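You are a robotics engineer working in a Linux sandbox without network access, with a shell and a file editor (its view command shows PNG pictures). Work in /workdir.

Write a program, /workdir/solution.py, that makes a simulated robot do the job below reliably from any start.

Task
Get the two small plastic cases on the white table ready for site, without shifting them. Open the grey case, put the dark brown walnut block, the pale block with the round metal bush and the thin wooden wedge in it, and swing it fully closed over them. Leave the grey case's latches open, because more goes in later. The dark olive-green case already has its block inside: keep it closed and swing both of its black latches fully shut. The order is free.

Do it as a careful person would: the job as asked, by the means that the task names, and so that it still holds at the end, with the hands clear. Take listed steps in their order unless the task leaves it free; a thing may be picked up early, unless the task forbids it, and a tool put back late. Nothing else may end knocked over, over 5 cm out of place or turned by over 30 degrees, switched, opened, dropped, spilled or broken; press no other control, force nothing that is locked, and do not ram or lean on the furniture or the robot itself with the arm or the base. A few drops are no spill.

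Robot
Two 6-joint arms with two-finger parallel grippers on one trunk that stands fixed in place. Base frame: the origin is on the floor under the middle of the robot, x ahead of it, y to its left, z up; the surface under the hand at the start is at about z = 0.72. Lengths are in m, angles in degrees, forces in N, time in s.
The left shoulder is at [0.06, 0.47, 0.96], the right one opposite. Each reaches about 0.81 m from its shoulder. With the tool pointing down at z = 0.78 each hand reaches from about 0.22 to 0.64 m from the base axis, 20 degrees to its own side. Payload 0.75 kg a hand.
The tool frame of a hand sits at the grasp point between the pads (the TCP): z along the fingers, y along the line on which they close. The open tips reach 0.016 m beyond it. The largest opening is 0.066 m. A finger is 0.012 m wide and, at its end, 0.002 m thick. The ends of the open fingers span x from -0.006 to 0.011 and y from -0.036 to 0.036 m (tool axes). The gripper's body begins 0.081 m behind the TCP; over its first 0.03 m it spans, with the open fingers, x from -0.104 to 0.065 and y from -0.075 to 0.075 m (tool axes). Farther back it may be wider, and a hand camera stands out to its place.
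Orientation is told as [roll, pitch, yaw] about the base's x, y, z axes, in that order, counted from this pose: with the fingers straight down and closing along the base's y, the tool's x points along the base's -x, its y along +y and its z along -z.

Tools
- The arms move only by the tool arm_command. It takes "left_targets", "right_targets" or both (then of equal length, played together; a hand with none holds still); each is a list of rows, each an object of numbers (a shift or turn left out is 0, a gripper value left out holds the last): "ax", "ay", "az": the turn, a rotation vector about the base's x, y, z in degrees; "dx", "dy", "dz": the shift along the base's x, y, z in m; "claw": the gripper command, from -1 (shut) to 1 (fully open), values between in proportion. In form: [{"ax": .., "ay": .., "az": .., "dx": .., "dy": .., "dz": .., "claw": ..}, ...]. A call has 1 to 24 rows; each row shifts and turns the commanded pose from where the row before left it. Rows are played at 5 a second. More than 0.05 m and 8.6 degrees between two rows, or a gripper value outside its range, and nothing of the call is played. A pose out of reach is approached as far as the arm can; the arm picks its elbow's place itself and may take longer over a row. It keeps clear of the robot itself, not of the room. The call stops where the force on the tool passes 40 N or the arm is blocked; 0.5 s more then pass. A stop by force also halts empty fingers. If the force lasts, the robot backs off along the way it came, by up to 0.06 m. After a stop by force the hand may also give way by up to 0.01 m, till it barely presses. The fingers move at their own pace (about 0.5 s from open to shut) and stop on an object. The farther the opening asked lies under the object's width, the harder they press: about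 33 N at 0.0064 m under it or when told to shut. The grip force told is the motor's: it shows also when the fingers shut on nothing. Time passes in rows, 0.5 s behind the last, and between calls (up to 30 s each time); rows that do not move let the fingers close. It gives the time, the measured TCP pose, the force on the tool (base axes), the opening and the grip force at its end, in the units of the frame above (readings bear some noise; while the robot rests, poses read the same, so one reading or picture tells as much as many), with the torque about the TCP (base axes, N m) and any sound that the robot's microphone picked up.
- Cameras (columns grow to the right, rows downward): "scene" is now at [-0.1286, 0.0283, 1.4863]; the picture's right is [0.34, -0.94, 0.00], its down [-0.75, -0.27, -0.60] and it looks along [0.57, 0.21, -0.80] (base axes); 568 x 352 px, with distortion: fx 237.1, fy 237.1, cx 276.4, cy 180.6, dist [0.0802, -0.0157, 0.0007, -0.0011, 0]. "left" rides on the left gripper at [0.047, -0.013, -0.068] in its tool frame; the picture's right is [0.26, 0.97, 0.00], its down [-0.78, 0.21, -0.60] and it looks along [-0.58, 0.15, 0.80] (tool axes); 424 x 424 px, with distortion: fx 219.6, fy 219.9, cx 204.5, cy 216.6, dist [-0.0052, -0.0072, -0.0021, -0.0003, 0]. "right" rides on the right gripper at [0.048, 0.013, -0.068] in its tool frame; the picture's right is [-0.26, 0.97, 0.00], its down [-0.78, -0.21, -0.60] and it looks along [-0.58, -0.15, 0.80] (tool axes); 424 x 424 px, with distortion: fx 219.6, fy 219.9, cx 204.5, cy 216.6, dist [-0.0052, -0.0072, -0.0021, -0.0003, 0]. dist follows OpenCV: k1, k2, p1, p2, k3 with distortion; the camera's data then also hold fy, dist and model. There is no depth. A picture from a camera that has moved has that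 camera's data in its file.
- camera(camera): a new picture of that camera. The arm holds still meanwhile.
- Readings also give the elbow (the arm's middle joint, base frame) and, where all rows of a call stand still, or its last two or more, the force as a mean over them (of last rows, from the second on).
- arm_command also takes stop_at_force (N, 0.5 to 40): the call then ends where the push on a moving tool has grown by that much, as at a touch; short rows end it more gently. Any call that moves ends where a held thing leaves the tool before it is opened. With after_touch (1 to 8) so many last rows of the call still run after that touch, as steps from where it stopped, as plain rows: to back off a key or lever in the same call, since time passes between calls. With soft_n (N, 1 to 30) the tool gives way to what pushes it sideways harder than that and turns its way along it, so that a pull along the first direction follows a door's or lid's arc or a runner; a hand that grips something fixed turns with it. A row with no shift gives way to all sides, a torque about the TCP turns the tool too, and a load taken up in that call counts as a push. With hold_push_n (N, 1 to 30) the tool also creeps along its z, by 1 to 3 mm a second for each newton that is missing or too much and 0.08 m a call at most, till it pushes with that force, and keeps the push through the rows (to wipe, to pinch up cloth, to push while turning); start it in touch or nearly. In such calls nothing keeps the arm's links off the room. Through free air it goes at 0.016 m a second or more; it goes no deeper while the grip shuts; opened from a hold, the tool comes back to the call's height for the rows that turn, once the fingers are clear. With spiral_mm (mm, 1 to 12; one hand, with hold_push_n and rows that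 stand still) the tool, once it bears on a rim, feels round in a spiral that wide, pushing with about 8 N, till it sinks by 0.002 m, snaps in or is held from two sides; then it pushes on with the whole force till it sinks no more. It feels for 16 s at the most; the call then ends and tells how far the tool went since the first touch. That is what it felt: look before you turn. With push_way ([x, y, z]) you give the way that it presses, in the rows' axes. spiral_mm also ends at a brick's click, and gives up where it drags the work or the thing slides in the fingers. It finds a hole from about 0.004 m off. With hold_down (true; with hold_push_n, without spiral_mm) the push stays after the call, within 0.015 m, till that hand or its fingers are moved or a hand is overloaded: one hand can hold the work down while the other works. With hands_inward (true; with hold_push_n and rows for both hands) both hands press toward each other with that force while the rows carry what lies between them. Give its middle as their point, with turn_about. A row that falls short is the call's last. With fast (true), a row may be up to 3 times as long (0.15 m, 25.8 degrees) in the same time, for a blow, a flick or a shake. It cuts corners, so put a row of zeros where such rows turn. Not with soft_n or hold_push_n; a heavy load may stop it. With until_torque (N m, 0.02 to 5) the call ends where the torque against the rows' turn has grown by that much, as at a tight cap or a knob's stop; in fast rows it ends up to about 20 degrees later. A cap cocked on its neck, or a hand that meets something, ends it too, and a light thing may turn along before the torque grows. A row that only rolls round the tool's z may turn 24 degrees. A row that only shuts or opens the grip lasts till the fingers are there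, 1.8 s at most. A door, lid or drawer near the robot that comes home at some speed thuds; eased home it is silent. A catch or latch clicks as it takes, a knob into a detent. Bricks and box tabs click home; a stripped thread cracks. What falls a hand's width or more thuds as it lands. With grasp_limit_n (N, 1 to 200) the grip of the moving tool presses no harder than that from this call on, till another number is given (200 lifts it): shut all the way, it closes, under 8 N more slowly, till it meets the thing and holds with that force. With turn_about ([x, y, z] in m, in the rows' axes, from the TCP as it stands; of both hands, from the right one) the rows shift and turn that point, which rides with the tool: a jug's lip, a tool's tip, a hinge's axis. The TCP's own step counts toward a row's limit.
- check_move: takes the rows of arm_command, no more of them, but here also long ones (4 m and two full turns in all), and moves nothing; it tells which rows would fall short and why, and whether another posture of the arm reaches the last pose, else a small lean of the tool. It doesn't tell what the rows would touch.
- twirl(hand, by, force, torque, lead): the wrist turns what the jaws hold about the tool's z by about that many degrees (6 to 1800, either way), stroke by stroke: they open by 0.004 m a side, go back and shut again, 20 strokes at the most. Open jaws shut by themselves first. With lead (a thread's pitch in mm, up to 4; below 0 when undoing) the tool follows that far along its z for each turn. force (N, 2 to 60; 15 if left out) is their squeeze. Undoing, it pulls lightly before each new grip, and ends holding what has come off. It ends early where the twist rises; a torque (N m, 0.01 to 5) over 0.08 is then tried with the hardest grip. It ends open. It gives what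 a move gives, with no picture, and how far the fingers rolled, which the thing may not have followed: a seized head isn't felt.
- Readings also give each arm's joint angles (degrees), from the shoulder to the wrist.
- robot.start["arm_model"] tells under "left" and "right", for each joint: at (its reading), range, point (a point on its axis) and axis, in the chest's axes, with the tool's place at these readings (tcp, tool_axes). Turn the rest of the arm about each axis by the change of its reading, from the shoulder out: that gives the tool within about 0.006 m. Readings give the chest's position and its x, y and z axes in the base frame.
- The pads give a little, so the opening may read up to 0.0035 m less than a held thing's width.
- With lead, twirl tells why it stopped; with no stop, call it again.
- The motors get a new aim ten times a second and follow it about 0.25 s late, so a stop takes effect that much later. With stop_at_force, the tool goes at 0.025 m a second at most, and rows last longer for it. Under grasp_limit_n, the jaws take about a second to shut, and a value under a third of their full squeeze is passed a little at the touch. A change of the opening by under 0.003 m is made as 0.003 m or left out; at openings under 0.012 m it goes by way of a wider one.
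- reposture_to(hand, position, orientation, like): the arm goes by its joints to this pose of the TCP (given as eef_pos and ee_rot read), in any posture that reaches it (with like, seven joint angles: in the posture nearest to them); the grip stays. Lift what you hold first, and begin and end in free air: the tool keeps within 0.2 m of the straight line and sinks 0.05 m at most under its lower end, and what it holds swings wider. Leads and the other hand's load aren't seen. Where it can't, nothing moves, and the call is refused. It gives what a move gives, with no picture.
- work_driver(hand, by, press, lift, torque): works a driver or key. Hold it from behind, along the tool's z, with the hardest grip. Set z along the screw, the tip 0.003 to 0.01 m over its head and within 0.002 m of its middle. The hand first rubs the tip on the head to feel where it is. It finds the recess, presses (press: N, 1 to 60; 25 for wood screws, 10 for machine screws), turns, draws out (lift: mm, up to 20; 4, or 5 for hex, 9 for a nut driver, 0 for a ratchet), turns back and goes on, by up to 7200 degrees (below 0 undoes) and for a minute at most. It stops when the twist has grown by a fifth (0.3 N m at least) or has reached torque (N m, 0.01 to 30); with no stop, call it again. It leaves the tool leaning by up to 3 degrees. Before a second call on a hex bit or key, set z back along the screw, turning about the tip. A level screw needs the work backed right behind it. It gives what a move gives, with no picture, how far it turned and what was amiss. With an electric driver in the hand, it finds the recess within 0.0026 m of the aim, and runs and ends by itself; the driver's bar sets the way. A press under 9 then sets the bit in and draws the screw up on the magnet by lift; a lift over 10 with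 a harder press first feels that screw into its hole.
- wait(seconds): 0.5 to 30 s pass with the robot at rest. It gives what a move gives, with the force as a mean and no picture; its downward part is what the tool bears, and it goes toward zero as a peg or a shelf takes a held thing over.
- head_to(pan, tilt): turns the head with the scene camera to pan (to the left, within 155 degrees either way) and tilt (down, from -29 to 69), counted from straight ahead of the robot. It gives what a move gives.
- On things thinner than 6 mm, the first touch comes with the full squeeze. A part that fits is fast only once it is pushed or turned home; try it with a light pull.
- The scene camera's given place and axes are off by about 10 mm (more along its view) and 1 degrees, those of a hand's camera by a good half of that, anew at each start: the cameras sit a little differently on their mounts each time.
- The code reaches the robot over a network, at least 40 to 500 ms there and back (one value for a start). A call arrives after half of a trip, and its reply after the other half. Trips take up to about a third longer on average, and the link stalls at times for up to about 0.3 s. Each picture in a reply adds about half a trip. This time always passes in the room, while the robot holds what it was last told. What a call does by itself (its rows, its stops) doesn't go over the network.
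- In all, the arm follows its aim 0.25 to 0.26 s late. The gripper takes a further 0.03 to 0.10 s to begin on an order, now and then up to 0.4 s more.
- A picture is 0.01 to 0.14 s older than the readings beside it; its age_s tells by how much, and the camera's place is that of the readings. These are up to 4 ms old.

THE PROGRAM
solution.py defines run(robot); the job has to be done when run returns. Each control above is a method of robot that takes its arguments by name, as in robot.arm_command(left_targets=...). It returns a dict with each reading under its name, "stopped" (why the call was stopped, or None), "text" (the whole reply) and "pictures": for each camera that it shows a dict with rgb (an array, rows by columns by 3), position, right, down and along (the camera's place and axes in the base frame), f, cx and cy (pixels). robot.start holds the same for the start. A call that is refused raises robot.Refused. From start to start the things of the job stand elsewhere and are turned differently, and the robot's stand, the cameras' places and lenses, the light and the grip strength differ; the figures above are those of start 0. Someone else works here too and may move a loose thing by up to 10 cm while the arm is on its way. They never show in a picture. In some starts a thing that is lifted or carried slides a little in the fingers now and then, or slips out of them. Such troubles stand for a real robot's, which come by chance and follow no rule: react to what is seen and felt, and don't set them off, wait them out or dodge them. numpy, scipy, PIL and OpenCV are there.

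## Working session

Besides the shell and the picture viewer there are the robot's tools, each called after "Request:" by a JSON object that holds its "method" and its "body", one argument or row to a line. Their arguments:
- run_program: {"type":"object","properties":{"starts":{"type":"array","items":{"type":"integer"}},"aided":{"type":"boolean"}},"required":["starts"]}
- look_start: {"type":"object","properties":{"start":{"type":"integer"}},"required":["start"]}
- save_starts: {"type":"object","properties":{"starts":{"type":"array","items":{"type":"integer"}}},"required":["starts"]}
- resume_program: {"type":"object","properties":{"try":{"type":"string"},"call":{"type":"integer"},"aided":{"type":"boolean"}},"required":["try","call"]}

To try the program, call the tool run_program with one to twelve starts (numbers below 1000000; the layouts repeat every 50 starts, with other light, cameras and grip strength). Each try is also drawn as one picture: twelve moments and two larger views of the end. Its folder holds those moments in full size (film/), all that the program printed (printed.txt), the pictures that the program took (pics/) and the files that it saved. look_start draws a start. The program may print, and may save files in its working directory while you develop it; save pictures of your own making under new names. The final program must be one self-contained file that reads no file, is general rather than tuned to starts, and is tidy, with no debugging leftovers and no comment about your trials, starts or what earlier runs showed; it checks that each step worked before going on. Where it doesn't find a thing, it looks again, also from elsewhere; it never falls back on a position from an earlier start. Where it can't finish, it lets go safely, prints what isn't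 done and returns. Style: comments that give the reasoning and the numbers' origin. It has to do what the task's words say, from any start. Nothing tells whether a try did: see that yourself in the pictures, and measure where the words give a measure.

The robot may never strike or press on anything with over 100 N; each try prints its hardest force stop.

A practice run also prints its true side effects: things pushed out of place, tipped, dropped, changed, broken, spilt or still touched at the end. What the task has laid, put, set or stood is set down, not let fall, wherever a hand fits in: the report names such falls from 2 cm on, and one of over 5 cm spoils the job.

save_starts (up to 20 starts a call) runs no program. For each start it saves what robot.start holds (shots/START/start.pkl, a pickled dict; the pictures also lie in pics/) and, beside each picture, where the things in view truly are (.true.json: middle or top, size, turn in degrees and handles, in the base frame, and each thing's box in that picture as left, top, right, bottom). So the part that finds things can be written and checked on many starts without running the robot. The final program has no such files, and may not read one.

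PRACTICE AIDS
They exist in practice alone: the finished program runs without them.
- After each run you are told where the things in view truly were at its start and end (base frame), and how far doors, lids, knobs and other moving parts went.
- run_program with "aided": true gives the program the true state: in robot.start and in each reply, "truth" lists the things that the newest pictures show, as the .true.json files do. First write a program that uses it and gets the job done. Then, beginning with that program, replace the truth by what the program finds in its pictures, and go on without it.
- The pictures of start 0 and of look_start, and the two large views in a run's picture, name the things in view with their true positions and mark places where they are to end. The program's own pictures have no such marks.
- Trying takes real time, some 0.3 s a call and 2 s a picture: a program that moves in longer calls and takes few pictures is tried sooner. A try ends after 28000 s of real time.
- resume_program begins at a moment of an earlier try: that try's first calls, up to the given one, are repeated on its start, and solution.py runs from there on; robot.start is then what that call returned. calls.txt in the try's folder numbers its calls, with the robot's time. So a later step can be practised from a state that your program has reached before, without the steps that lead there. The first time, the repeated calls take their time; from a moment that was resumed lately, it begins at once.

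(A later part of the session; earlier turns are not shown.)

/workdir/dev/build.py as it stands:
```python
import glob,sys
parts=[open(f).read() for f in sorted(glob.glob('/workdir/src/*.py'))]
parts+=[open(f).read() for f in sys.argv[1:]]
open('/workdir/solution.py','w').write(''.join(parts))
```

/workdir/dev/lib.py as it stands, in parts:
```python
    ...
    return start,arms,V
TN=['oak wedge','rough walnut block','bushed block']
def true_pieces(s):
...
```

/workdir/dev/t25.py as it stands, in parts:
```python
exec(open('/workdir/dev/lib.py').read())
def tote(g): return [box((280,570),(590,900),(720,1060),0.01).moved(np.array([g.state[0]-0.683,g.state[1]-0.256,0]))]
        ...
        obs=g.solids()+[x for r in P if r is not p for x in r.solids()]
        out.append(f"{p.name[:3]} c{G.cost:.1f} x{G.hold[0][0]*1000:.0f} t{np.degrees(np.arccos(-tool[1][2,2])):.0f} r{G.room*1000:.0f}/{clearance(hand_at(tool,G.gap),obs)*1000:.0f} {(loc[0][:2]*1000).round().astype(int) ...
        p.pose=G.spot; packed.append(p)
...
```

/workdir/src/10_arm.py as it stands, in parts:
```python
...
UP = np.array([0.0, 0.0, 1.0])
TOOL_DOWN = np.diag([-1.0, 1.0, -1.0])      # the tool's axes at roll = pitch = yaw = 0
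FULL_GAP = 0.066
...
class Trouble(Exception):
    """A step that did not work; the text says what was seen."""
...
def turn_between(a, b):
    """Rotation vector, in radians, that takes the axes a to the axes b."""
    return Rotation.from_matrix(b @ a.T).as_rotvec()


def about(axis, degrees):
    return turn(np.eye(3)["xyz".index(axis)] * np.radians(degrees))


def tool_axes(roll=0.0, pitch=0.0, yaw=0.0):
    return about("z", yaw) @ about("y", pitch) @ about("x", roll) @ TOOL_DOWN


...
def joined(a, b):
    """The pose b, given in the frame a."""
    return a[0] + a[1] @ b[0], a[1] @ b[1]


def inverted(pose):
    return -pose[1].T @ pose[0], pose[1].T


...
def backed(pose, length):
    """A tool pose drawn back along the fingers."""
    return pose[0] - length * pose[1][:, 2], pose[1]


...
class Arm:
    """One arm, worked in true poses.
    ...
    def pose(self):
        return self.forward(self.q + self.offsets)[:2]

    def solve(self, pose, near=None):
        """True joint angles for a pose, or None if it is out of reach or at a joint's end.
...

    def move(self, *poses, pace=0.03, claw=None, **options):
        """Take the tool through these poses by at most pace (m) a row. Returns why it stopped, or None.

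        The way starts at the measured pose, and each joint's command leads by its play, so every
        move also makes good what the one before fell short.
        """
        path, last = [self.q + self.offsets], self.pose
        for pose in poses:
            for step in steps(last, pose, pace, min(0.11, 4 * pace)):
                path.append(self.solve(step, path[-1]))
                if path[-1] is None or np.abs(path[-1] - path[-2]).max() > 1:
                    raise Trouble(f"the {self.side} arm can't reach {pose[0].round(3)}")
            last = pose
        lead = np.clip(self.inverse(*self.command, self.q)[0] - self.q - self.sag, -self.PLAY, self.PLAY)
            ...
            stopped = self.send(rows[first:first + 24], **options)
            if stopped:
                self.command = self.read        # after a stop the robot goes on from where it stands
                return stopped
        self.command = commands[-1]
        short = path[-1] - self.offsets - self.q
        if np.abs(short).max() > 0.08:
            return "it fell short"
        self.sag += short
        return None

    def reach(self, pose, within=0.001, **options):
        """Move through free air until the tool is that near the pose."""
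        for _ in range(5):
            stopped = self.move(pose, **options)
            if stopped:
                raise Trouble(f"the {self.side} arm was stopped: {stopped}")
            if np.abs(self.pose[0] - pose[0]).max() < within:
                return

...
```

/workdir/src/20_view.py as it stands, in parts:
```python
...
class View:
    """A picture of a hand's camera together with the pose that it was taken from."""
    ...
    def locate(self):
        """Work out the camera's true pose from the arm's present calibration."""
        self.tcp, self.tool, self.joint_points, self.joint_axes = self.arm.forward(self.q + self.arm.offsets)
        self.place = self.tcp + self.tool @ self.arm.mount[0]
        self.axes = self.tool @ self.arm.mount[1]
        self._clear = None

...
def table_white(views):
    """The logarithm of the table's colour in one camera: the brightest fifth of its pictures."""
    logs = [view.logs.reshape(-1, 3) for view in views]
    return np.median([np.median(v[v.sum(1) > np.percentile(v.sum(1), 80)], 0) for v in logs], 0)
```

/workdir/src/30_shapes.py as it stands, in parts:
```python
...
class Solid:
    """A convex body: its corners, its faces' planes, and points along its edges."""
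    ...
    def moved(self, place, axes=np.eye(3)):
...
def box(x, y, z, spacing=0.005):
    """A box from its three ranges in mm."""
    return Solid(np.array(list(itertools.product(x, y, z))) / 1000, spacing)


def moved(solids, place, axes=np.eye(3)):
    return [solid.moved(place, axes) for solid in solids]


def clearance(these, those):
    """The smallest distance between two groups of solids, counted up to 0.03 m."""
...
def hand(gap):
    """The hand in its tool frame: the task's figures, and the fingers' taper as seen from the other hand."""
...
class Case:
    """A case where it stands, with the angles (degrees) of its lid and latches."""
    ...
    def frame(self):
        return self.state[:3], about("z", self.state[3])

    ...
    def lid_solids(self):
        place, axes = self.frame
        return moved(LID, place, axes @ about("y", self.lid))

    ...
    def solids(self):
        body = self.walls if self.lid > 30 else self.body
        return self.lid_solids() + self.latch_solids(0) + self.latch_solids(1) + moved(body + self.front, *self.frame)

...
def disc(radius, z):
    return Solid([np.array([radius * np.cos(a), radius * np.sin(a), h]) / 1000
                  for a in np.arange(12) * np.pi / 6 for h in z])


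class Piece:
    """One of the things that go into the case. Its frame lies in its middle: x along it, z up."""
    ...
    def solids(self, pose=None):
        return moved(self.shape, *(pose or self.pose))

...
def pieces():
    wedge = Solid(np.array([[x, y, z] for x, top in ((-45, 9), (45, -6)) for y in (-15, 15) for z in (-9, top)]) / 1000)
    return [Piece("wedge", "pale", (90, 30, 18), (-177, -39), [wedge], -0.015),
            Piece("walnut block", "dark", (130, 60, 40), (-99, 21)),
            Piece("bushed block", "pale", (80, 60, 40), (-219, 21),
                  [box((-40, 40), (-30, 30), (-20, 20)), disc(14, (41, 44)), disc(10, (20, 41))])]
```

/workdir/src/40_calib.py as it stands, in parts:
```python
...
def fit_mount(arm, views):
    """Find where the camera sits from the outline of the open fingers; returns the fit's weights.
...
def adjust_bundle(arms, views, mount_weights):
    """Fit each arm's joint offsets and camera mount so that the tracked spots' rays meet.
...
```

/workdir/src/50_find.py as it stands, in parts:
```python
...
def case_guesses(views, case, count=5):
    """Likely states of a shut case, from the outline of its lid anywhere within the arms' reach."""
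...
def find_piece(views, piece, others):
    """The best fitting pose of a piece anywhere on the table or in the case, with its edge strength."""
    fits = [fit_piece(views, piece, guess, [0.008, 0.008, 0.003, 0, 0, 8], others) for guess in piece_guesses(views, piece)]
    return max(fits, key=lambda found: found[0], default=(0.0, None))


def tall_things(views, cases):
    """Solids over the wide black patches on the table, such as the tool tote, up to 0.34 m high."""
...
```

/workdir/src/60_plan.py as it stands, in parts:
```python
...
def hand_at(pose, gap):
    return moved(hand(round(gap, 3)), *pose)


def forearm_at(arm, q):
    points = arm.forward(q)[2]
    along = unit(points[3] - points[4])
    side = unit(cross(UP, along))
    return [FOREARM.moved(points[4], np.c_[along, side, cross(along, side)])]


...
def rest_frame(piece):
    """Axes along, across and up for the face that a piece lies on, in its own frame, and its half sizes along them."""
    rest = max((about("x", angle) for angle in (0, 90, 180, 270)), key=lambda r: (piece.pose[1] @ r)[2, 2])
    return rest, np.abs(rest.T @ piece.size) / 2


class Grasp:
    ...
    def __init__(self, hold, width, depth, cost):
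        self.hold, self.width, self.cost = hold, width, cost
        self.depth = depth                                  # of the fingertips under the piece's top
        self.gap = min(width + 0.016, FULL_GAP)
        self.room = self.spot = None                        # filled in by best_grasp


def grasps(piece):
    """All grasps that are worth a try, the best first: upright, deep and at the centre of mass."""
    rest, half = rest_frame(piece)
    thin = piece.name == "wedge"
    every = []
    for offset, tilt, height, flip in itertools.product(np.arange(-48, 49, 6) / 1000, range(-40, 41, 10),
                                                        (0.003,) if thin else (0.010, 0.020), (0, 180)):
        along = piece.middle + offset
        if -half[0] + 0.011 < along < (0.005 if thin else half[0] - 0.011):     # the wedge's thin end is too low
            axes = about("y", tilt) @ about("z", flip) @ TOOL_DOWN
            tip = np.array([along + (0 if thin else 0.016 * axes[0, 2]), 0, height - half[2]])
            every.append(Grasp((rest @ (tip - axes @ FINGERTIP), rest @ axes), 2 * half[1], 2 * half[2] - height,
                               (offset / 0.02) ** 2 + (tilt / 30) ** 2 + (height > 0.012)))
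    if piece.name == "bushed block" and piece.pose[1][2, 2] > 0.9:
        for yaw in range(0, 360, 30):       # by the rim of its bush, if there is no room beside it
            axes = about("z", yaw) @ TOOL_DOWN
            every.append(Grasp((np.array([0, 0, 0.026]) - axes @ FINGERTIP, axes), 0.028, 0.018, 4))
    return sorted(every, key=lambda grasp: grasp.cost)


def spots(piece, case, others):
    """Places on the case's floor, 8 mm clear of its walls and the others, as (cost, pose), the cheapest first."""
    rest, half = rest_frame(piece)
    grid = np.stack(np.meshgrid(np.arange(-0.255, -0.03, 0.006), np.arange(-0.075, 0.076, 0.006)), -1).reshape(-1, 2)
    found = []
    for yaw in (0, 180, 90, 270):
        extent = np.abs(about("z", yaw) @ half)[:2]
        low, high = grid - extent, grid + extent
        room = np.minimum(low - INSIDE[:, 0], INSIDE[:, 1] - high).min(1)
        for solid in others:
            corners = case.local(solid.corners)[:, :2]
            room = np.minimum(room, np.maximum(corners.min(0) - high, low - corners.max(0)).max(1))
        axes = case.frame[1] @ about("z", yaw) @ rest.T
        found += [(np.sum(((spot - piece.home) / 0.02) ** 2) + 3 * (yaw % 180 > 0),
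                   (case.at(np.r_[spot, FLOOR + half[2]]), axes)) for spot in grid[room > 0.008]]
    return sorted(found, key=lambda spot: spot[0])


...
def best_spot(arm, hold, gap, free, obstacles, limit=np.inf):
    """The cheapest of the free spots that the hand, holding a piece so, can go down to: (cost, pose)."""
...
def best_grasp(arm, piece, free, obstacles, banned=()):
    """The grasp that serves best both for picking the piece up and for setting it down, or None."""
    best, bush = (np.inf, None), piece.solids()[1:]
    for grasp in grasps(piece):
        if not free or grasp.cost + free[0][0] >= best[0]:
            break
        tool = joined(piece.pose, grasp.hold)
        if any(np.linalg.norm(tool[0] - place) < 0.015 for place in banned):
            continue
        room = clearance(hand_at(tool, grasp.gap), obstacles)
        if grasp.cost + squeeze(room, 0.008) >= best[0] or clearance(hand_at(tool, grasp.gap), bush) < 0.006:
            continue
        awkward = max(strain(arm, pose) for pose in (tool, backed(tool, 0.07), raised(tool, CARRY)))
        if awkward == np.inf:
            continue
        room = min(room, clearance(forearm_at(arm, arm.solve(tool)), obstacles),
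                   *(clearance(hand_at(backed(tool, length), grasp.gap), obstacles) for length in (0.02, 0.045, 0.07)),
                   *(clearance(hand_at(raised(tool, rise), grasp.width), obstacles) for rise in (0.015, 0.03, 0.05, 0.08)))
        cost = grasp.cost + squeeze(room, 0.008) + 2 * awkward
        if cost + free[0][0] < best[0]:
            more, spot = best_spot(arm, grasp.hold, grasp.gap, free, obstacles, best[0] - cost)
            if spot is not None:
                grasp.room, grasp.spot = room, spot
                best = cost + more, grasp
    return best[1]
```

```bash
cd /workdir; python3 - <<'E'
p='src/30_shapes.py'; s=open(p).read()
s=s.replace('''    return [Piece("wedge", "pale", (90, 30, 18), (-177, -39), [wedge], -0.015),
            Piece("walnut block", "dark", (130, 60, 40), (-99, 21)),
            Piece("bushed block", "pale", (80, 60, 40), (-219, 21),
                  [box((-40, 40), (-30, 30), (-20, 20)), disc(14, (41, 44)), disc(10, (20, 41))])]''','''    bushed = [box((-40, 40), (-30, 30), (-20, 20)), disc(14, (41, 44)), disc(10, (20, 41))]
    return [Piece("wedge", "pale", (90, 30, 18), (-147, -39), [wedge], -0.015),
            Piece("bushed block", "pale", (80, 60, 40), (-219, 21), bushed),
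            Piece("walnut block", "dark", (130, 60, 40), (-99, 21))]''')
open(p,'w').write(s)
p='dev/lib.py'; s=open(p).read()
s=s.replace("TN=['oak wedge','rough walnut block','bushed block']","TN=['oak wedge','bushed block','rough walnut block']")
open(p,'w').write(s)
p='src/60_plan.py'; s=open(p).read()
s=s.replace('''        self.gap = min(width + 0.016, FULL_GAP)
''','''        self.gap = min(width + 0.016, FULL_GAP)             # on the way in
        self.release = min(width + 0.008, FULL_GAP)
''')
s=s.replace("best_spot(arm, grasp.hold, grasp.gap, free","best_spot(arm, grasp.hold, grasp.release, free")
s=s.replace("+ 3 * (yaw % 180 > 0),","+ 3 * (yaw % 180 > 0) + 2 * (yaw == 180 and thin),")
s=s.replace('''    rest, half = rest_frame(piece)
    grid =''','''    (rest, half), thin = rest_frame(piece), piece.name == "wedge"
    grid =''')
open(p,'w').write(s)
E
sed -i 's/hand_at(tool,G.gap)/hand_at(tool,G.release)/' dev/t25.py
(OMP_NUM_THREADS=1 python3 dev/t25.py 0 20 > /tmp/a.txt &  OMP_NUM_THREADS=1 python3 dev/t25.py 20 40 > /tmp/b.txt; wait); cat /tmp/a.txt /tmp/b.txt | cut -c1-150
```

```text
0 1s wed c0.0 x-18 t0 r19/17 [-147  -33] y-180 | bus c1.1 x3 t10 r8/15 [-219   21] y0 | wal c0.5 x9 t10 r23/15 [-93  21] y-180
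1 1s wed c0.0 x-18 t0 r14/17 [-147  -33] y-180 | bus c0.0 x4 t0 r13/14 [-219   21] y0 | wal c0.5 x9 t10 r21/15 [-93  21] y-180
2 1s wed c0.0 x-18 t0 r12/17 [-153  -33] y-180 | wal c1.1 x3 t10 r24/14 [-105   21] y-180 | bus c4.0 x4 t0 r15/28 [-219   21] y0
3 1s wed c0.0 x-18 t0 r14/17 [-147  -33] y-180 | bus c2.4 x28 t0 r9/9 [-219   27] y0 | wal c0.5 x9 t10 r11/15 [-93  21] y-180
4 0s wed c0.0 x-18 t0 r14/17 [-147  -33] y-180 | bus c0.0 x4 t0 r16/14 [-219   21] y0 | wal c0.5 x9 t10 r14/15 [-93  21] y-180
5 2s wed c0.0 x-18 t0 r14/17 [-147  -33] y-180 | bus c2.4 x-28 t0 r9/9 [-219   27] y0 | wal c0.5 x9 t10 r28/15 [-93  21] y-180
6 2s bus c0.2 x-9 t10 r11/15 [-219   21] y0 | wal c0.0 x4 t0 r26/15 [-99  21] y-180 | NONE
7 2s wed c0.1 x-21 t10 r21/16 [-147  -33] y-180 | bus c0.0 x4 t0 r9/14 [-219   21] y0 | wal c0.5 x15 t10 r21/8 [-105   27] y-180
8 1s wed c0.0 x-18 t0 r10/17 [-147  -33] y-180 | bus c2.4 x-28 t0 r9/9 [-219   27] y0 | wal c6.9 x51 t10 r4/9 [-99  27] y-180
9 1s wed c1.3 x-35 t20 r8/16 [-129  -33] y0 | wal c1.1 x-10 t0 r9/13 [-93  21] y-180 | bus c4.0 x4 t0 r9/30 [-219   21] y0
10 2s wed c0.1 x-24 t0 r13/17 [-147  -33] y-180 | bus c4.0 x4 t0 r10/28 [-219   21] y0 | wal c5.4 x-46 t0 r7/11 [-93  27] y-180
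11 1s wed c0.0 x-18 t0 r14/17 [-147  -33] y-180 | bus c1.2 x-3 t10 r9/15 [-219   21] y0 | wal c0.5 x9 t10 r25/15 [-93  21] y-180
12 1s wed c0.0 x-12 t0 r9/17 [-153  -33] y0 | bus c1.9 x-21 t10 r8/8 [-213   27] y0 | wal c1.1 x-3 t10 r9/15 [-99  21] y-180
13 1s wed c0.0 x-12 t0 r16/17 [-153  -33] y0 | bus c1.9 x-21 t10 r8/8 [-213   27] y0 | wal c0.2 x-3 t10 r21/15 [-93  21] y-180
14 2s wed c0.8 x-29 t20 r9/16 [-135  -33] y0 | bus c1.9 x21 t10 r7/12 [-219   21] y0 | wal c1.0 x4 t0 r30/13 [-99  21] y-180
15 1s wed c0.0 x-18 t0 r14/17 [-153  -33] y-180 | bus c0.1 x-2 t0 r8/14 [-219   21] y0 | wal c1.1 x-3 t10 r27/14 [-105   21] y-180
16 1s wed c0.0 x-12 t0 r18/17 [-153  -33] y0 | bus c1.2 x-3 t10 r9/15 [-219   21] y0 | wal c0.2 x3 t10 r21/15 [-93  21] y-180
17 1s wed c0.0 x-18 t0 r14/17 [-147  -33] y-180 | bus c0.0 x4 t0 r30/14 [-219   21] y0 | wal c0.5 x9 t10 r21/15 [-93  21] y-180
18 2s wed c0.0 x-18 t0 r11/17 [-147  -33] y-180 | wal c0.5 x9 t10 r26/15 [-93  21] y-180 | bus c4.0 x2 t0 r17/16 [-219   21] y60
19 2s wed c0.2 x-10 t10 r8/16 [-147  -33] y-180 | bus c2.4 x-28 t0 r9/9 [-219   27] y0 | wal c0.5 x-9 t10 r25/15 [-93  21] y-180
20 1s wed c0.0 x-18 t0 r14/17 [-147  -33] y-180 | wal c0.5 x-9 t10 r9/15 [-93  21] y-180 | bus c4.0 x2 t0 r15/16 [-219   21] y60
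21 2s wed c0.0 x-18 t0 r14/17 [-147  -33] y-180 | bus c0.1 x-10 t0 r9/15 [-219   21] y-180 | wal c1.1 x3 t10 r5/13 [-105   21] y-180
22 2s wed c0.1 x-21 t10 r22/16 [-147  -33] y-180 | wal c1.4 x3 t20 r14/13 [-99  21] y-180 | bus c4.0 x4 t0 r9/28 [-219   21] y0
23 2s wed c0.0 x-18 t0 r14/17 [-153  -33] y-180 | bus c1.9 x-21 t10 r8/8 [-213   27] y0 | wal c1.2 x9 t10 r27/14 [-99  21] y-180
24 2s wed c0.0 x-18 t0 r14/17 [-147  -33] y-180 | bus c2.4 x-28 t0 r9/9 [-219   27] y0 | wal c0.5 x9 t10 r21/15 [-93  21] y-180
25 1s wed c0.0 x-18 t0 r14/17 [-147  -33] y-180 | bus c0.1 x-2 t0 r8/15 [-219   21] y0 | wal c0.5 x-9 t10 r25/15 [-93  21] y-180
26 1s wed c0.0 x-18 t0 r14/17 [-147  -33] y-180 | bus c0.1 x10 t0 r13/15 [-219   21] y-180 | wal c0.5 x-9 t10 r21/15 [-93  21] y-180
27 3s wed c0.0 x-18 t0 r17/17 [-147  -33] y-180 | wal c0.5 x9 t10 r21/15 [-93  21] y-180 | bus c2.4 x-28 t0 r8/12 [-207   21] y-180
28 1s wed c0.0 x-18 t0 r16/17 [-147  -33] y-180 | bus c0.0 x4 t0 r11/14 [-219   21] y0 | wal c0.5 x9 t10 r18/15 [-93  21] y-180
29 1s wed c0.0 x-18 t0 r19/17 [-147  -33] y-180 | bus c0.0 x4 t0 r8/14 [-219   21] y0 | wal c0.5 x9 t10 r10/15 [-93  21] y-180
30 1s wed c0.0 x-18 t0 r14/17 [-147  -33] y-180 | wal c0.5 x9 t10 r21/15 [-93  21] y-180 | bus c4.0 x4 t0 r9/28 [-219   21] y0
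31 1s wed c0.0 x-18 t0 r14/17 [-147  -33] y-180 | bus c0.0 x4 t0 r20/14 [-219   21] y0 | wal c0.5 x-9 t10 r21/15 [-93  21] y-180
32 1s wed c0.0 x-18 t0 r14/17 [-147  -33] y-180 | bus c0.0 x-4 t0 r8/14 [-219   21] y-180 | wal c0.5 x-9 t10 r24/15 [-93  21] y-180
33 1s wed c0.1 x-21 t10 r21/16 [-147  -33] y-180 | bus c1.4 x16 t0 r8/12 [-219   21] y-180 | wal c1.4 x-3 t20 r22/13 [-99  21] y-180
34 1s wed c0.0 x-18 t0 r15/17 [-147  -33] y-180 | bus c0.0 x4 t0 r15/14 [-219   21] y0 | wal c0.5 x9 t10 r20/15 [-93  21] y-180
35 1s wed c0.0 x-18 t0 r24/17 [-147  -33] y-180 | bus c2.4 x-28 t0 r9/9 [-219   27] y0 | wal c1.8 x-22 t0 r9/13 [-99  21] y-180
36 2s wed c0.0 x-18 t0 r14/17 [-147  -33] y-180 | bus c2.4 x-28 t0 r9/9 [-219   27] y0 | wal c0.5 x-9 t10 r23/15 [-93  21] y-180
37 1s wed c0.0 x-18 t0 r16/17 [-147  -33] y-180 | bus c2.4 x-28 t0 r9/9 [-219   27] y0 | wal c0.5 x9 t10 r17/15 [-93  21] y-180
38 1s wed c0.0 x-18 t0 r13/17 [-147  -33] y-180 | bus c1.0 x-4 t0 r9/15 [-219   21] y-180 | wal c0.5 x9 t10 r21/15 [-93  21] y-180
39 1s wed c0.0 x-18 t0 r14/17 [-147  -33] y-180 | bus c2.4 x-28 t0 r9/9 [-219   27] y0 | wal c0.5 x9 t10 r21/15 [-93  21] y-180
```

```bash
cd /workdir; python3 - <<'E'
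p='src/10_arm.py'; s=open(p).read()
s=s.replace('''    def move(self, *poses, pace=0.03, claw=None, **options):
        """Take the tool through these poses by at most pace (m) a row. Returns why it stopped, or None.

        The way starts at the measured pose, and each joint's command leads by its play, so every
        move also makes good what the one before fell short.
        """''','''    def move(self, *poses, pace=0.03, claw=None, touching=False, **options):
        """Take the tool through these poses by at most pace (m) a row. Returns why it stopped, or None.

        The way starts at the measured pose, and each joint's command leads by its play. What a move
        falls short is made good in the next, unless it may have ended touching something.
        """''')
s=s.replace('''        self.sag += short
        return None
''','''        if not touching:
            self.sag += short
        return None

    def go(self, *poses, **options):
        """A move that nothing is meant to stop."""
        stopped = self.move(*poses, **options)
        if stopped:
            raise Trouble(f"the {self.side} arm was stopped: {stopped}")
''')
s=s.replace('''            stopped = self.move(pose, **options)
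            if stopped:
                raise Trouble(f"the {self.side} arm was stopped: {stopped}")
            if np.abs''','''            self.go(pose, **options)
            if np.abs''')
s+='''

    def look(self):
        return View(self, self.robot.camera(camera=self.side)["pictures"][self.side])
'''.replace('\n\n    def look','\n    def look')
open(p,'w').write(s)
E
cat > src/70_job.py <<'E'


# ---------------------------------------------------------------- the job

# Tool places and [roll, pitch, yaw] for the first look over the table. They turn each joint both
# ways, which the calibration needs. The last of each list is where that hand waits.
SURVEY = {
    "left": [((0.33, 0.25, 1.00), (0, 15, -15)), ((0.44, 0.25, 0.96), (0, 25, -15)), ((0.44, 0.36, 0.96), (0, 12, -50)),
             ((0.32, 0.36, 1.05), (-15, 5, -30)), ((0.27, 0.28, 0.93), (0, -12, 0)), ((0.30, 0.14, 0.97), (12, 5, 15)),
             ((0.38, 0.12, 0.96), (15, 5, 45)), ((0.33, 0.12, 1.04), (0, 12, -20)), ((0.30, 0.36, 1.02), (0, 10, 0))],
    "right": [((0.33, -0.09, 1.02), (0, 12, 15)), ((0.40, -0.12, 0.97), (0, 18, 15)), ((0.42, -0.24, 0.98), (0, 12, 50)),
              ((0.32, -0.24, 1.07), (15, 5, 30)), ((0.26, -0.12, 0.95), (0, -12, 0)), ((0.28, -0.02, 0.99), (-5, 5, -15)),
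              ((0.34, 0.00, 0.98), (8, -5, -40)), ((0.30, -0.32, 1.02), (0, 10, 20))]}
LID_OPEN = 82       # the lid's weight is over the hinge here, and it is still clear of what stands behind


def waiting_pose(arm):
    place, angles = SURVEY[arm.side][-1]
    return np.array(place), tool_axes(*angles)


def lever(case, point, slope, swing=0.0, gap=FULL_GAP):
    """The tool's pose that has its lower fingertip at a point of the case's frame.

    The jaws stand one over the other and point at the hinge, sloping down by that many degrees.
    """
    axes = about("z", swing) @ about("y", slope - 90) @ about("z", -90) @ TOOL_DOWN
    tip = FINGERTIP - [0, np.sign(axes[2, 1]) * gap / 2, 0]
    return joined(case.frame, (point - axes @ tip, axes))


class Job:
    def __init__(self, robot):
        self.robot = robot
        self.left, self.right = Arm(robot, "left"), Arm(robot, "right")
        self.grey, self.olive = Case("grey case", 74), Case("olive case", 113)
        self.pieces, self.packed, self.clutter = pieces(), [], []

    # ------------------------------------------------------------ getting about

    def obstacles(self, without=None):
        things = [self.grey, self.olive] + [piece for piece in self.pieces if piece.pose is not None]
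        return self.clutter + [solid for thing in things if thing is not without for solid in thing.solids()]

    def travel(self, arm, goal, carried=None, claw=None):
        """Go to a pose by the lowest way that stays 0.02 m clear of things, or as clear as its ends are."""
        obstacles = self.obstacles(carried) + [TABLE_TOP]
        load = carried.solids(joined(inverted(arm.pose), carried.pose)) if carried else []

        def room(pose, q):
            return clearance(hand_at(pose, max(arm.gap, claw or 0)) + moved(load, *pose) + forearm_at(arm, q), obstacles)

        start, end = arm.pose, arm.solve(goal)
        if end is None or room(goal, end) < 0.003:
            raise Trouble(f"the {arm.side} hand can't get to {goal[0].round(3)}")
        enough = min(0.02, room(start, arm.q + arm.offsets) - 0.002, room(goal, end) - 0.002)
        for height, nearer in itertools.product((0, 0.86, 0.90, 0.95, 1.0), (0, 0.08)):
            over = [(np.maximum(pose[0], height * UP - [0, 9, 0]) - [nearer, 0, 0], pose[1]) for pose in (start, goal)]
            way = arm.way(*over, goal)
            if way and all(room(*step) >= enough for step in way):
                arm.go(*[pose for pose, _ in way], claw=claw)
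                return
        raise Trouble(f"the {arm.side} hand finds no clear way to {goal[0].round(3)}")

    def views_of(self, arm, point, directions, distance=0.17):
        """Pictures of a point from those of the directions (roll, pitch, yaw) that are open to the hand."""
        views = []
        for angles in directions:
            try:
                self.travel(arm, backed((point, tool_axes(*angles)), distance), claw=FULL_GAP)
            except Trouble:
                continue
            views.append(arm.look())
        return views

    # ------------------------------------------------------------ finding things

    def survey(self):
        """Calibrate both arms and find the cases and the pieces."""
        arms = [self.left, self.right]
        views = [View(arm, self.robot.start["pictures"][arm.side]) for arm in arms]
        self.right.go(waiting_pose(self.right), claw=FULL_GAP)
        for arm in arms:
            for place, angles in SURVEY[arm.side]:
                arm.go((np.array(place), tool_axes(*angles)), pace=0.04, claw=FULL_GAP)
                views.append(arm.look())
        weights = [fit_mount(arm, [view for view in views if view.arm is arm]) for arm in arms]
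        for view in views:
            view.locate()
        share, doubts = adjust_bundle(arms, views, weights)
        note("calibration", round(share, 2), np.round(doubts, 4))
        for arm in arms:
            arm.white = table_white([view for view in views if view.arm is arm])
        for case in (self.grey, self.olive):
            fits = [self.fit_case(case, views, guess, 0.006) for guess in case_guesses(views, case, 3)]
            case.state, strength = self.fit_case(case, views, max(fits, key=lambda found: found[1])[0], 0.002)
            note(case.name, case.state.round(4), round(strength, 2))
        self.clutter = tall_things(views, [self.grey, self.olive])
        own = [view for view in views if view.arm is self.left]
        for piece in self.pieces[::-1]:
            strength, piece.pose = find_piece(own, piece, self.obstacles(piece))
            note(piece.name, piece.pose, round(strength, 2))
        self.views = views

    def fit_case(self, case, views, guess, spread):
        return fit(views, lambda state: case.put(state).solids(), guess, [spread, spread, min(spread, 0.003), 300 * spread])

    def refit_case(self, case, views):
        """Correct a case's place from near views, which share the arm's present error."""
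        state, strength = self.fit_case(case, views, case.state, 0.003)
        note("refit", case.name, ((state - case.state) * [1000, 1000, 1000, 1]).round(1), round(strength, 2))
        case.state = state

    def lid_angle(self, case, views, guesses, spread):
        fits = [fit(views, lambda state: case.put(lid=state[0]).lid_solids(), [guess], [spread]) for guess in guesses]
        note("lid", [(round(a[0], 1), round(b, 2)) for a, b in fits])
        return max(fits, key=lambda found: found[1])[0][0]

    # ------------------------------------------------------------ the grey lid

    def open_lid(self):
        arm, case = self.left, self.grey

        def under_lip(angle, out=0.0):
            return lever(case, about("y", angle) @ [-0.2885 - out, 0, 0.001 + 0.006 * min(angle / 5, 1)],
                         np.interp(angle, [20, LID_OPEN], [35, 18]))

        self.travel(arm, backed(under_lip(0, 0.012), 0.08), claw=FULL_GAP)
        views = [arm.look()]
        arm.reach(backed(under_lip(0, 0.012), 0.03), 0.002)
        self.refit_case(case, views + [arm.look()])
        arm.reach(under_lip(0, 0.014), 0.0008, pace=0.01)
        arm.go(under_lip(0), pace=0.004)
        note_truth(arm, under_lip(0))
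        angles = [0, 4, 12, 22, 34, 46, 58, 68, 76, LID_OPEN]
        for first, last in zip(angles, angles[1:]):
            arm.go(*[under_lip(angle) for angle in np.linspace(first, last, 5)[1:]], pace=0.008)
            note_truth(arm, under_lip(last))
        arm.go(backed(under_lip(LID_OPEN), 0.03), pace=0.006)
        arm.go(backed(under_lip(LID_OPEN), 0.10))
        case.lid = self.lid_angle(case, [arm.look()], (LID_OPEN, 0), 4)
E
cat > dev/spy.py <<'E'


import pickle, time
np.set_printoptions(suppress=True, linewidth=200)
T0 = time.process_time()
def fmt(x):
    if isinstance(x, tuple) and len(x) == 2 and getattr(x[1], 'shape', 0) == (3, 3):
        return f"{(x[0]*1000).round(1)} yaw {np.degrees(np.arctan2(x[1][1,0],x[1][0,0])):.1f} tilt {np.degrees(np.arccos(np.clip(x[1][2,2],-1,1))):.1f}"
    return str(x)
def note(*a): print(f"[{SPY.clock:.0f} c{SPY.calls}]", *map(fmt, a))
def brief(T, names):
    T = T['things'] if isinstance(T, dict) else T
    return ' | '.join(f"{t['name'][:5]+t['name'][-4:]} " + (f"{t['now']}" if 'now' in t else f"{(np.array(t['centre'])*1000).round().astype(int)} {t.get('yaw')} {t.get('tilt')}") for t in T if any(n in t['name'] for n in names))
WATCH = ['pull jig']
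def note_truth(arm, target, cam='scene'):
    p, R = arm.pose
    s = f"err {((p-target[0])*1000).round(1)} {np.degrees(turn_between(target[1],R)).round(1)} F {arm.force} gap {arm.gap}"
    if 'truth' in SPY.start: s += ' ' + brief(SPY.camera(camera=cam)['truth'], WATCH)
    note('   ', s)
class Spy:
    def __init__(s, robot): s.robot, s.start, s.Refused, s.calls, s.clock, s.log = robot, robot.start, robot.Refused, 0, 0, []
    def __getattr__(s, name):
        def call(**kw):
            o = getattr(s.robot, name)(**kw); s.calls += 1; s.clock = o.get('clock', s.clock)
            if o.get('stopped'): note('STOPPED', o['stopped'][:150])
            if o.get('heard'): note('HEARD', o['heard'])
            return o
        return call
VIEWS = []
_init = View.__init__
def _keep(self, arm, picture):
    _init(self, arm, picture); VIEWS.append((SPY.calls, arm.side, picture, self.q, self.gap))
View.__init__ = _keep
def state_of(job):
    return dict(arms={a.side: {k: getattr(a, k) for k in ('offsets', 'mount', 'white', 'sag', 'command', 'nominal_mount', 'at', 'points', 'axes', 'tcp', 'tool', 'limits')} for a in (job.left, job.right)},
                cases=[(c.state, c.lid, c.latches) for c in (job.grey, job.olive)], pieces=[p.pose for p in job.pieces], packed=[job.pieces.index(p) for p in job.packed], clutter=[c.corners for c in job.clutter])
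STATES = {}
def mark(job): STATES[SPY.calls] = copy.deepcopy(state_of(job)); note('mark')
def restore(robot, folder, call):
    start, states, _ = pickle.load(open(f'/workdir/runs/{folder}/log.pkl', 'rb')); S = states[call]
    now = robot.start; robot.start = start; job = Job(robot); robot.start = now
    for a in (job.left, job.right):
        a.__dict__.update(S['arms'][a.side])
        if a.side + '_eef_pos' in now: a.note(now)
        else: a.note(robot.wait(seconds=0.5))
    for c, v in zip((job.grey, job.olive), S['cases']): c.state, c.lid, c.latches = v
    for p, v in zip(job.pieces, S['pieces']): p.pose = v
    job.packed = [job.pieces[k] for k in S['packed']]; job.clutter = [Solid(c, 0.01) for c in S['clutter']]; robot.calls = call
    return job
def run(robot):
    global SPY
    SPY = Spy(robot)
    try: main(SPY)
    except Exception:
        import traceback; traceback.print_exc(limit=-3); print(traceback.format_exc(limit=-3))
    pickle.dump((robot.start, STATES, VIEWS), open('log.pkl', 'wb')); print('cpu', round(time.process_time() - T0))
E
cat > dev/e2.py <<'E'
def main(robot):
    job = Job(robot); job.survey(); mark(job)
    job.open_lid(); mark(job)
E
python3 dev/build.py dev/spy.py dev/e2.py; python3 -c "import solution"
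```

```text
(no output)
```

Request:
{"method": "run_program", "body": {
  "starts": [0,7],
  "aided": true
}}

```text
start 0: the program ran to its end; ended at 81 s after 53 calls; force stops 0; side effects: jig case lid was changed; jig case lid is still touched; picture: runs/016_start0/film.png
truly, at the start (base frame, m): rough walnut block middle [0.409, 0.458, 0.74], turned -28.0 degrees; bushed block middle [0.309, 0.268, 0.741], turned 85.0 degrees; left latch middle [0.374, 0.03, 0.804], turned to 70.0 degrees (shut 0.0, open 70.0); right latch middle [0.374, -0.111, 0.804], turned to 70.0 degrees (shut 0.0, open 70.0); oak wedge middle [0.303, 0.121, 0.729], turned 101.0 degrees; left latch middle [0.364, 0.324, 0.765], turned to 70.0 degrees (shut 0.0, open 70.0); brass bush middle [0.308, 0.268, 0.765], slid to 0.0 (shut 0.0, open 0.016); pull jig case lid middle [0.537, 0.255, 0.815], turned to -0.0 degrees (shut 0.0, open 105.0); hinge jig case lid middle [0.548, -0.04, 0.854], turned to -0.0 degrees (shut 0.0, open 105.0); right latch middle [0.365, 0.183, 0.765], turned to 70.0 degrees (shut 0.0, open 70.0); pull jig case middle [0.519, 0.255, 0.757], turned -90.0 degrees; shop rag middle [0.468, 0.201, 0.721], its own corners [[0.613, 0.09, 0.721], [0.572, 0.345, 0.721], [0.332, 0.31, 0.721], [0.373, 0.054, 0.721]], 100% lying open; hinge jig case middle [0.529, -0.04, 0.776], turned -90.0 degrees; nut driver middle [0.335, 0.629, 0.853], turned 90.0 degrees; battery pack middle [0.712, 0.31, 0.758], turned 90.0 degrees
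truly, at the end (base frame, m): rough walnut block middle [0.409, 0.458, 0.74], turned -28.0 degrees; pull jig case inside top [0.54, 0.255, 0.727], turned -89.0 degrees; bushed block middle [0.309, 0.268, 0.741], turned 85.0 degrees; left latch middle [0.374, 0.03, 0.804], turned to 70.0 degrees (shut 0.0, open 70.0); right latch middle [0.374, -0.111, 0.804], turned to 70.0 degrees (shut 0.0, open 70.0); oak wedge middle [0.303, 0.121, 0.729], turned 101.0 degrees; pull jig case lid middle [0.557, 0.255, 0.867], turned to 21.6 degrees (shut 0.0, open 105.0); right latch middle [0.366, 0.183, 0.767], turned to 70.0 degrees (shut 0.0, open 70.0); left latch middle [0.364, 0.323, 0.767], turned to 70.0 degrees (shut 0.0, open 70.0); brass bush middle [0.308, 0.268, 0.765], slid to 0.0 (shut 0.0, open 0.016); pull jig case middle [0.52, 0.255, 0.758], turned -89.0 degrees; shop rag middle [0.468, 0.201, 0.721], its own corners [[0.614, 0.09, 0.721], [0.572, 0.345, 0.721], [0.332, 0.31, 0.721], [0.373, 0.054, 0.721]], 100% lying open; hinge jig case lid middle [0.548, -0.04, 0.854], turned to -0.0 degrees (shut 0.0, open 105.0); battery pack middle [0.712, 0.31, 0.758], turned 90.0 degrees; hinge jig case middle [0.529, -0.04, 0.776], turned -90.0 degrees; nut driver middle [0.335, 0.629, 0.853], turned 90.0 degrees
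truly, parts that move: left latch turns from 0 (shut) to 70 (open) degrees: 70 at the start, 70 to 70 on the way, 70 at the end; right latch turns from 0 (shut) to 70 (open) degrees: 70 at the start, 70 to 70 on the way, 70 at the end; left latch turns from 0 (shut) to 70 (open) degrees: 70 at the start, 70 to 70 on the way, 70 at the end; brass bush slides from 0 (shut) to 16 (open) mm: 0 at the start, 0 to 0 on the way, 0 at the end; pull jig case lid turns from 0 (shut) to 105 (open) degrees: -0 at the start, -0 to 21.6 on the way, 21.6 at the end; hinge jig case lid turns from 0 (shut) to 105 (open) degrees: -0 at the start, -0 to -0 on the way, -0 at the end; right latch turns from 0 (shut) to 70 (open) degrees: 70 at the start, 70 to 70 on the way, 70 at the end; right latch turns from 0 (shut) to 70 (open) degrees: 70 at the start, 70 to 70 on the way, 70 at the end
ull case [520 255 758] -89.0 1
[78 c51]     err [-1.   0.3  0.1] [0.2 0.2 0.5] F [ -1.5  -1.2 -11.8] gap 0.066 pull  lid 12.1 | pull case [520 255 758] -89.0 0
Traceback (most recent call last):
  File "solution.py", line 1182, in note_truth
    if 'truth' in SPY.start: s += ' ' + brief(SPY.camera(camera=cam)['truth'], WATCH)
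                                        ~~~~~^^^^^^^^^^^^^^^^^^^^^^^^^^^^^^^^^^^^^^^^
  File "solution.py", line 1177, in brief
    return ' | '.join(f"{t['name'][:5]+t['name'][-4:]} " + (f"{t['now']}" if 'now' in t else f"{(np.array(t['centre'])*1000).round().astype(int)} {t.get('yaw')} {t.get('tilt')}") for t in T if any(n in t['name'] for n in names))
           ~~~~~~~~~~^^^^^^^^^^^^^^^^^^^^^^^^^^^^^^^^^^^^^^^^^^^^^^^^^^^^^^^^^^^^^^^^^^^^^^^^^^^^^^^^^^^^^^^^^^^^^^^^^^^^^^^^^^^^^^^^^^^^^^^^^^^^^^^^^^^^^^^^^^^^^^^^^^^^^^^^^^^^^^^^^^^^^^^^^^^^^^^^^^^^^^^^^^^^^^^^^^^^^^^^^^^^^^^
  File "solution.py", line 1177, in <genexpr>
    return ' | '.join(f"{t['name'][:5]+t['name'][-4:]} " + (f"{t['now']}" if 'now' in t else f"{(np.array(t['centre'])*1000).round().astype(int)} {t.get('yaw')} {t.get('tilt')}") for t in T if any(n in t['name'] for n in names))
                                                                                                          ~^^^^^^^^^^
KeyError: 'centre'
Traceback (most recent call last):
  File "solution.py", line 1182, in note_truth
    if 'truth' in SPY.start: s += ' ' + brief(SPY.camera(camera=cam)['truth'], WATCH)
                                        ~~~~~^^^^^^^^^^^^^^^^^^^^^^^^^^^^^^^^^^^^^^^^
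  File "solution.py", line 1177, in brief
    return ' | '.join(f"{t['name'][:5]+t['name'][-4:]} " + (f"{t['now']}" if 'now' in t else f"{(np.array(t['centre'])*1000).round().astype(int)} {t.get('yaw')} {t.get('tilt')}") for t in T if any(n in t['name'] for n in names))
           ~~~~~~~~~~^^^^^^^^^^^^^^^^^^^^^^^^^^^^^^^^^^^^^^^^^^^^^^^^^^^^^^^^^^^^^^^^^^^^^^^^^^^^^^^^^^^^^^^^^^^^^^^^^^^^^^^^^^^^^^^^^^^^^^^^^^^^^^^^^^^^^^^^^^^^^^^^^^^^^^^^^^^^^^^^^^^^^^^^^^^^^^^^^^^^^^^^^^^^^^^^^^^^^^^^^^^^^^^
  File "solution.py", line 1177, in <genexpr>
    return ' | '.join(f"{t['name'][:5]+t['name'][-4:]} " + (f"{t['now']}" if 'now' in t else f"{(np.array(t['centre'])*1000).round().astype(int)} {t.get('yaw')} {t.get('tilt')}") for t in T if any(n in t['name'] for n in names))
                                                                                                          ~^^^^^^^^^^
KeyError: 'centre'

cpu 20

start 7: the program ran to its end; ended at 85 s after 51 calls; force stops 0; side effects: jig case lid was changed; jig case lid is still touched; picture: runs/016_start7/film.png
truly, at the start (base frame, m): rough walnut block middle [0.486, 0.345, 0.74], turned -95.0 degrees; bushed block middle [0.353, 0.266, 0.74], turned 3.0 degrees; left latch middle [0.424, -0.07, 0.804], turned to 70.0 degrees (shut 0.0, open 70.0); right latch middle [0.424, -0.21, 0.804], turned to 70.0 degrees (shut 0.0, open 70.0); oak wedge middle [0.35, 0.04, 0.729], turned 90.0 degrees; left latch middle [0.413, 0.224, 0.765], turned to 70.0 degrees (shut 0.0, open 70.0); right latch middle [0.414, 0.083, 0.765], turned to 70.0 degrees (shut 0.0, open 70.0); brass bush middle [0.353, 0.266, 0.765], slid to 0.0 (shut 0.0, open 0.016); pull jig case lid middle [0.587, 0.155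, 0.815], turned to -0.0 degrees (shut 0.0, open 105.0); hinge jig case lid middle [0.598, -0.14, 0.854], turned to -0.0 degrees (shut 0.0, open 105.0); shop rag middle [0.518, 0.101, 0.721], its own corners [[0.664, -0.01, 0.721], [0.622, 0.245, 0.721], [0.382, 0.21, 0.721], [0.423, -0.045, 0.721]], 100% lying open; pull jig case middle [0.569, 0.155, 0.757], turned -90.0 degrees; hinge jig case middle [0.579, -0.14, 0.776], turned -90.0 degrees; nut driver middle [0.385, 0.529, 0.853], turned 90.0 degrees
truly, at the end (base frame, m): rough walnut block middle [0.486, 0.345, 0.74], turned -95.0 degrees; pull jig case inside top [0.59, 0.155, 0.726], turned -89.0 degrees; bushed block middle [0.353, 0.266, 0.74], turned 3.0 degrees; left latch middle [0.424, -0.07, 0.804], turned to 70.0 degrees (shut 0.0, open 70.0); right latch middle [0.424, -0.21, 0.804], turned to 70.0 degrees (shut 0.0, open 70.0); oak wedge middle [0.35, 0.04, 0.729], turned 90.0 degrees; pull jig case lid middle [0.606, 0.155, 0.867], turned to 21.5 degrees (shut 0.0, open 105.0); right latch middle [0.415, 0.083, 0.766], turned to 70.0 degrees (shut 0.0, open 70.0); left latch middle [0.413, 0.223, 0.766], turned to 70.0 degrees (shut 0.0, open 70.0); pull jig case middle [0.569, 0.155, 0.758], turned -89.0 degrees; shop rag middle [0.518, 0.101, 0.721], its own corners [[0.664, -0.01, 0.721], [0.622, 0.245, 0.721], [0.382, 0.21, 0.721], [0.423, -0.045, 0.721]], 100% lying open; brass bush middle [0.353, 0.266, 0.765], slid to 0.0 (shut 0.0, open 0.016); hinge jig case lid middle [0.598, -0.14, 0.854], turned to -0.0 degrees (shut 0.0, open 105.0); battery pack middle [0.762, 0.21, 0.758], turned 90.0 degrees; hinge jig case middle [0.579, -0.14, 0.776], turned -90.0 degrees; nut driver middle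 [0.385, 0.529, 0.853], turned 90.0 degrees
truly, parts that move: left latch turns from 0 (shut) to 70 (open) degrees: 70 at the start, 70 to 70 on the way, 70 at the end; right latch turns from 0 (shut) to 70 (open) degrees: 70 at the start, 70 to 70 on the way, 70 at the end; left latch turns from 0 (shut) to 70 (open) degrees: 70 at the start, 70 to 70 on the way, 70 at the end; right latch turns from 0 (shut) to 70 (open) degrees: 70 at the start, 70 to 70 on the way, 70 at the end; brass bush slides from 0 (shut) to 16 (open) mm: 0 at the start, 0 to 0 on the way, 0 at the end; pull jig case lid turns from 0 (shut) to 105 (open) degrees: -0 at the start, -0 to 21.5 on the way, 21.5 at the end; hinge jig case lid turns from 0 (shut) to 105 (open) degrees: -0 at the start, -0 to -0 on the way, -0 at the end; left latch turns from 0 (shut) to 70 (open) degrees: 70 at the start, 70 to 70 on the way, 70 at the end
case [569 155 758] -89.0 0
[82 c49]     err [-0.2 -0.3  0.1] [-0.1 -0.1  0.3] F [ -0.9   0.8 -10.1] gap 0.0661 pull  lid 11.7 | pull case [569 155 758] -89.0 0
Traceback (most recent call last):
  File "solution.py", line 1182, in note_truth
    if 'truth' in SPY.start: s += ' ' + brief(SPY.camera(camera=cam)['truth'], WATCH)
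                                        ~~~~~^^^^^^^^^^^^^^^^^^^^^^^^^^^^^^^^^^^^^^^^
  File "solution.py", line 1177, in brief
    return ' | '.join(f"{t['name'][:5]+t['name'][-4:]} " + (f"{t['now']}" if 'now' in t else f"{(np.array(t['centre'])*1000).round().astype(int)} {t.get('yaw')} {t.get('tilt')}") for t in T if any(n in t['name'] for n in names))
           ~~~~~~~~~~^^^^^^^^^^^^^^^^^^^^^^^^^^^^^^^^^^^^^^^^^^^^^^^^^^^^^^^^^^^^^^^^^^^^^^^^^^^^^^^^^^^^^^^^^^^^^^^^^^^^^^^^^^^^^^^^^^^^^^^^^^^^^^^^^^^^^^^^^^^^^^^^^^^^^^^^^^^^^^^^^^^^^^^^^^^^^^^^^^^^^^^^^^^^^^^^^^^^^^^^^^^^^^^
  File "solution.py", line 1177, in <genexpr>
    return ' | '.join(f"{t['name'][:5]+t['name'][-4:]} " + (f"{t['now']}" if 'now' in t else f"{(np.array(t['centre'])*1000).round().astype(int)} {t.get('yaw')} {t.get('tilt')}") for t in T if any(n in t['name'] for n in names))
                                                                                                          ~^^^^^^^^^^
KeyError: 'centre'
Traceback (most recent call last):
  File "solution.py", line 1182, in note_truth
    if 'truth' in SPY.start: s += ' ' + brief(SPY.camera(camera=cam)['truth'], WATCH)
                                        ~~~~~^^^^^^^^^^^^^^^^^^^^^^^^^^^^^^^^^^^^^^^^
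  File "solution.py", line 1177, in brief
    return ' | '.join(f"{t['name'][:5]+t['name'][-4:]} " + (f"{t['now']}" if 'now' in t else f"{(np.array(t['centre'])*1000).round().astype(int)} {t.get('yaw')} {t.get('tilt')}") for t in T if any(n in t['name'] for n in names))
           ~~~~~~~~~~^^^^^^^^^^^^^^^^^^^^^^^^^^^^^^^^^^^^^^^^^^^^^^^^^^^^^^^^^^^^^^^^^^^^^^^^^^^^^^^^^^^^^^^^^^^^^^^^^^^^^^^^^^^^^^^^^^^^^^^^^^^^^^^^^^^^^^^^^^^^^^^^^^^^^^^^^^^^^^^^^^^^^^^^^^^^^^^^^^^^^^^^^^^^^^^^^^^^^^^^^^^^^^^
  File "solution.py", line 1177, in <genexpr>
    return ' | '.join(f"{t['name'][:5]+t['name'][-4:]} " + (f"{t['now']}" if 'now' in t else f"{(np.array(t['centre'])*1000).round().astype(int)} {t.get('yaw')} {t.get('tilt')}") for t in T if any(n in t['name'] for n in names))
                                                                                                          ~^^^^^^^^^^
KeyError: 'centre'

cpu 22
```

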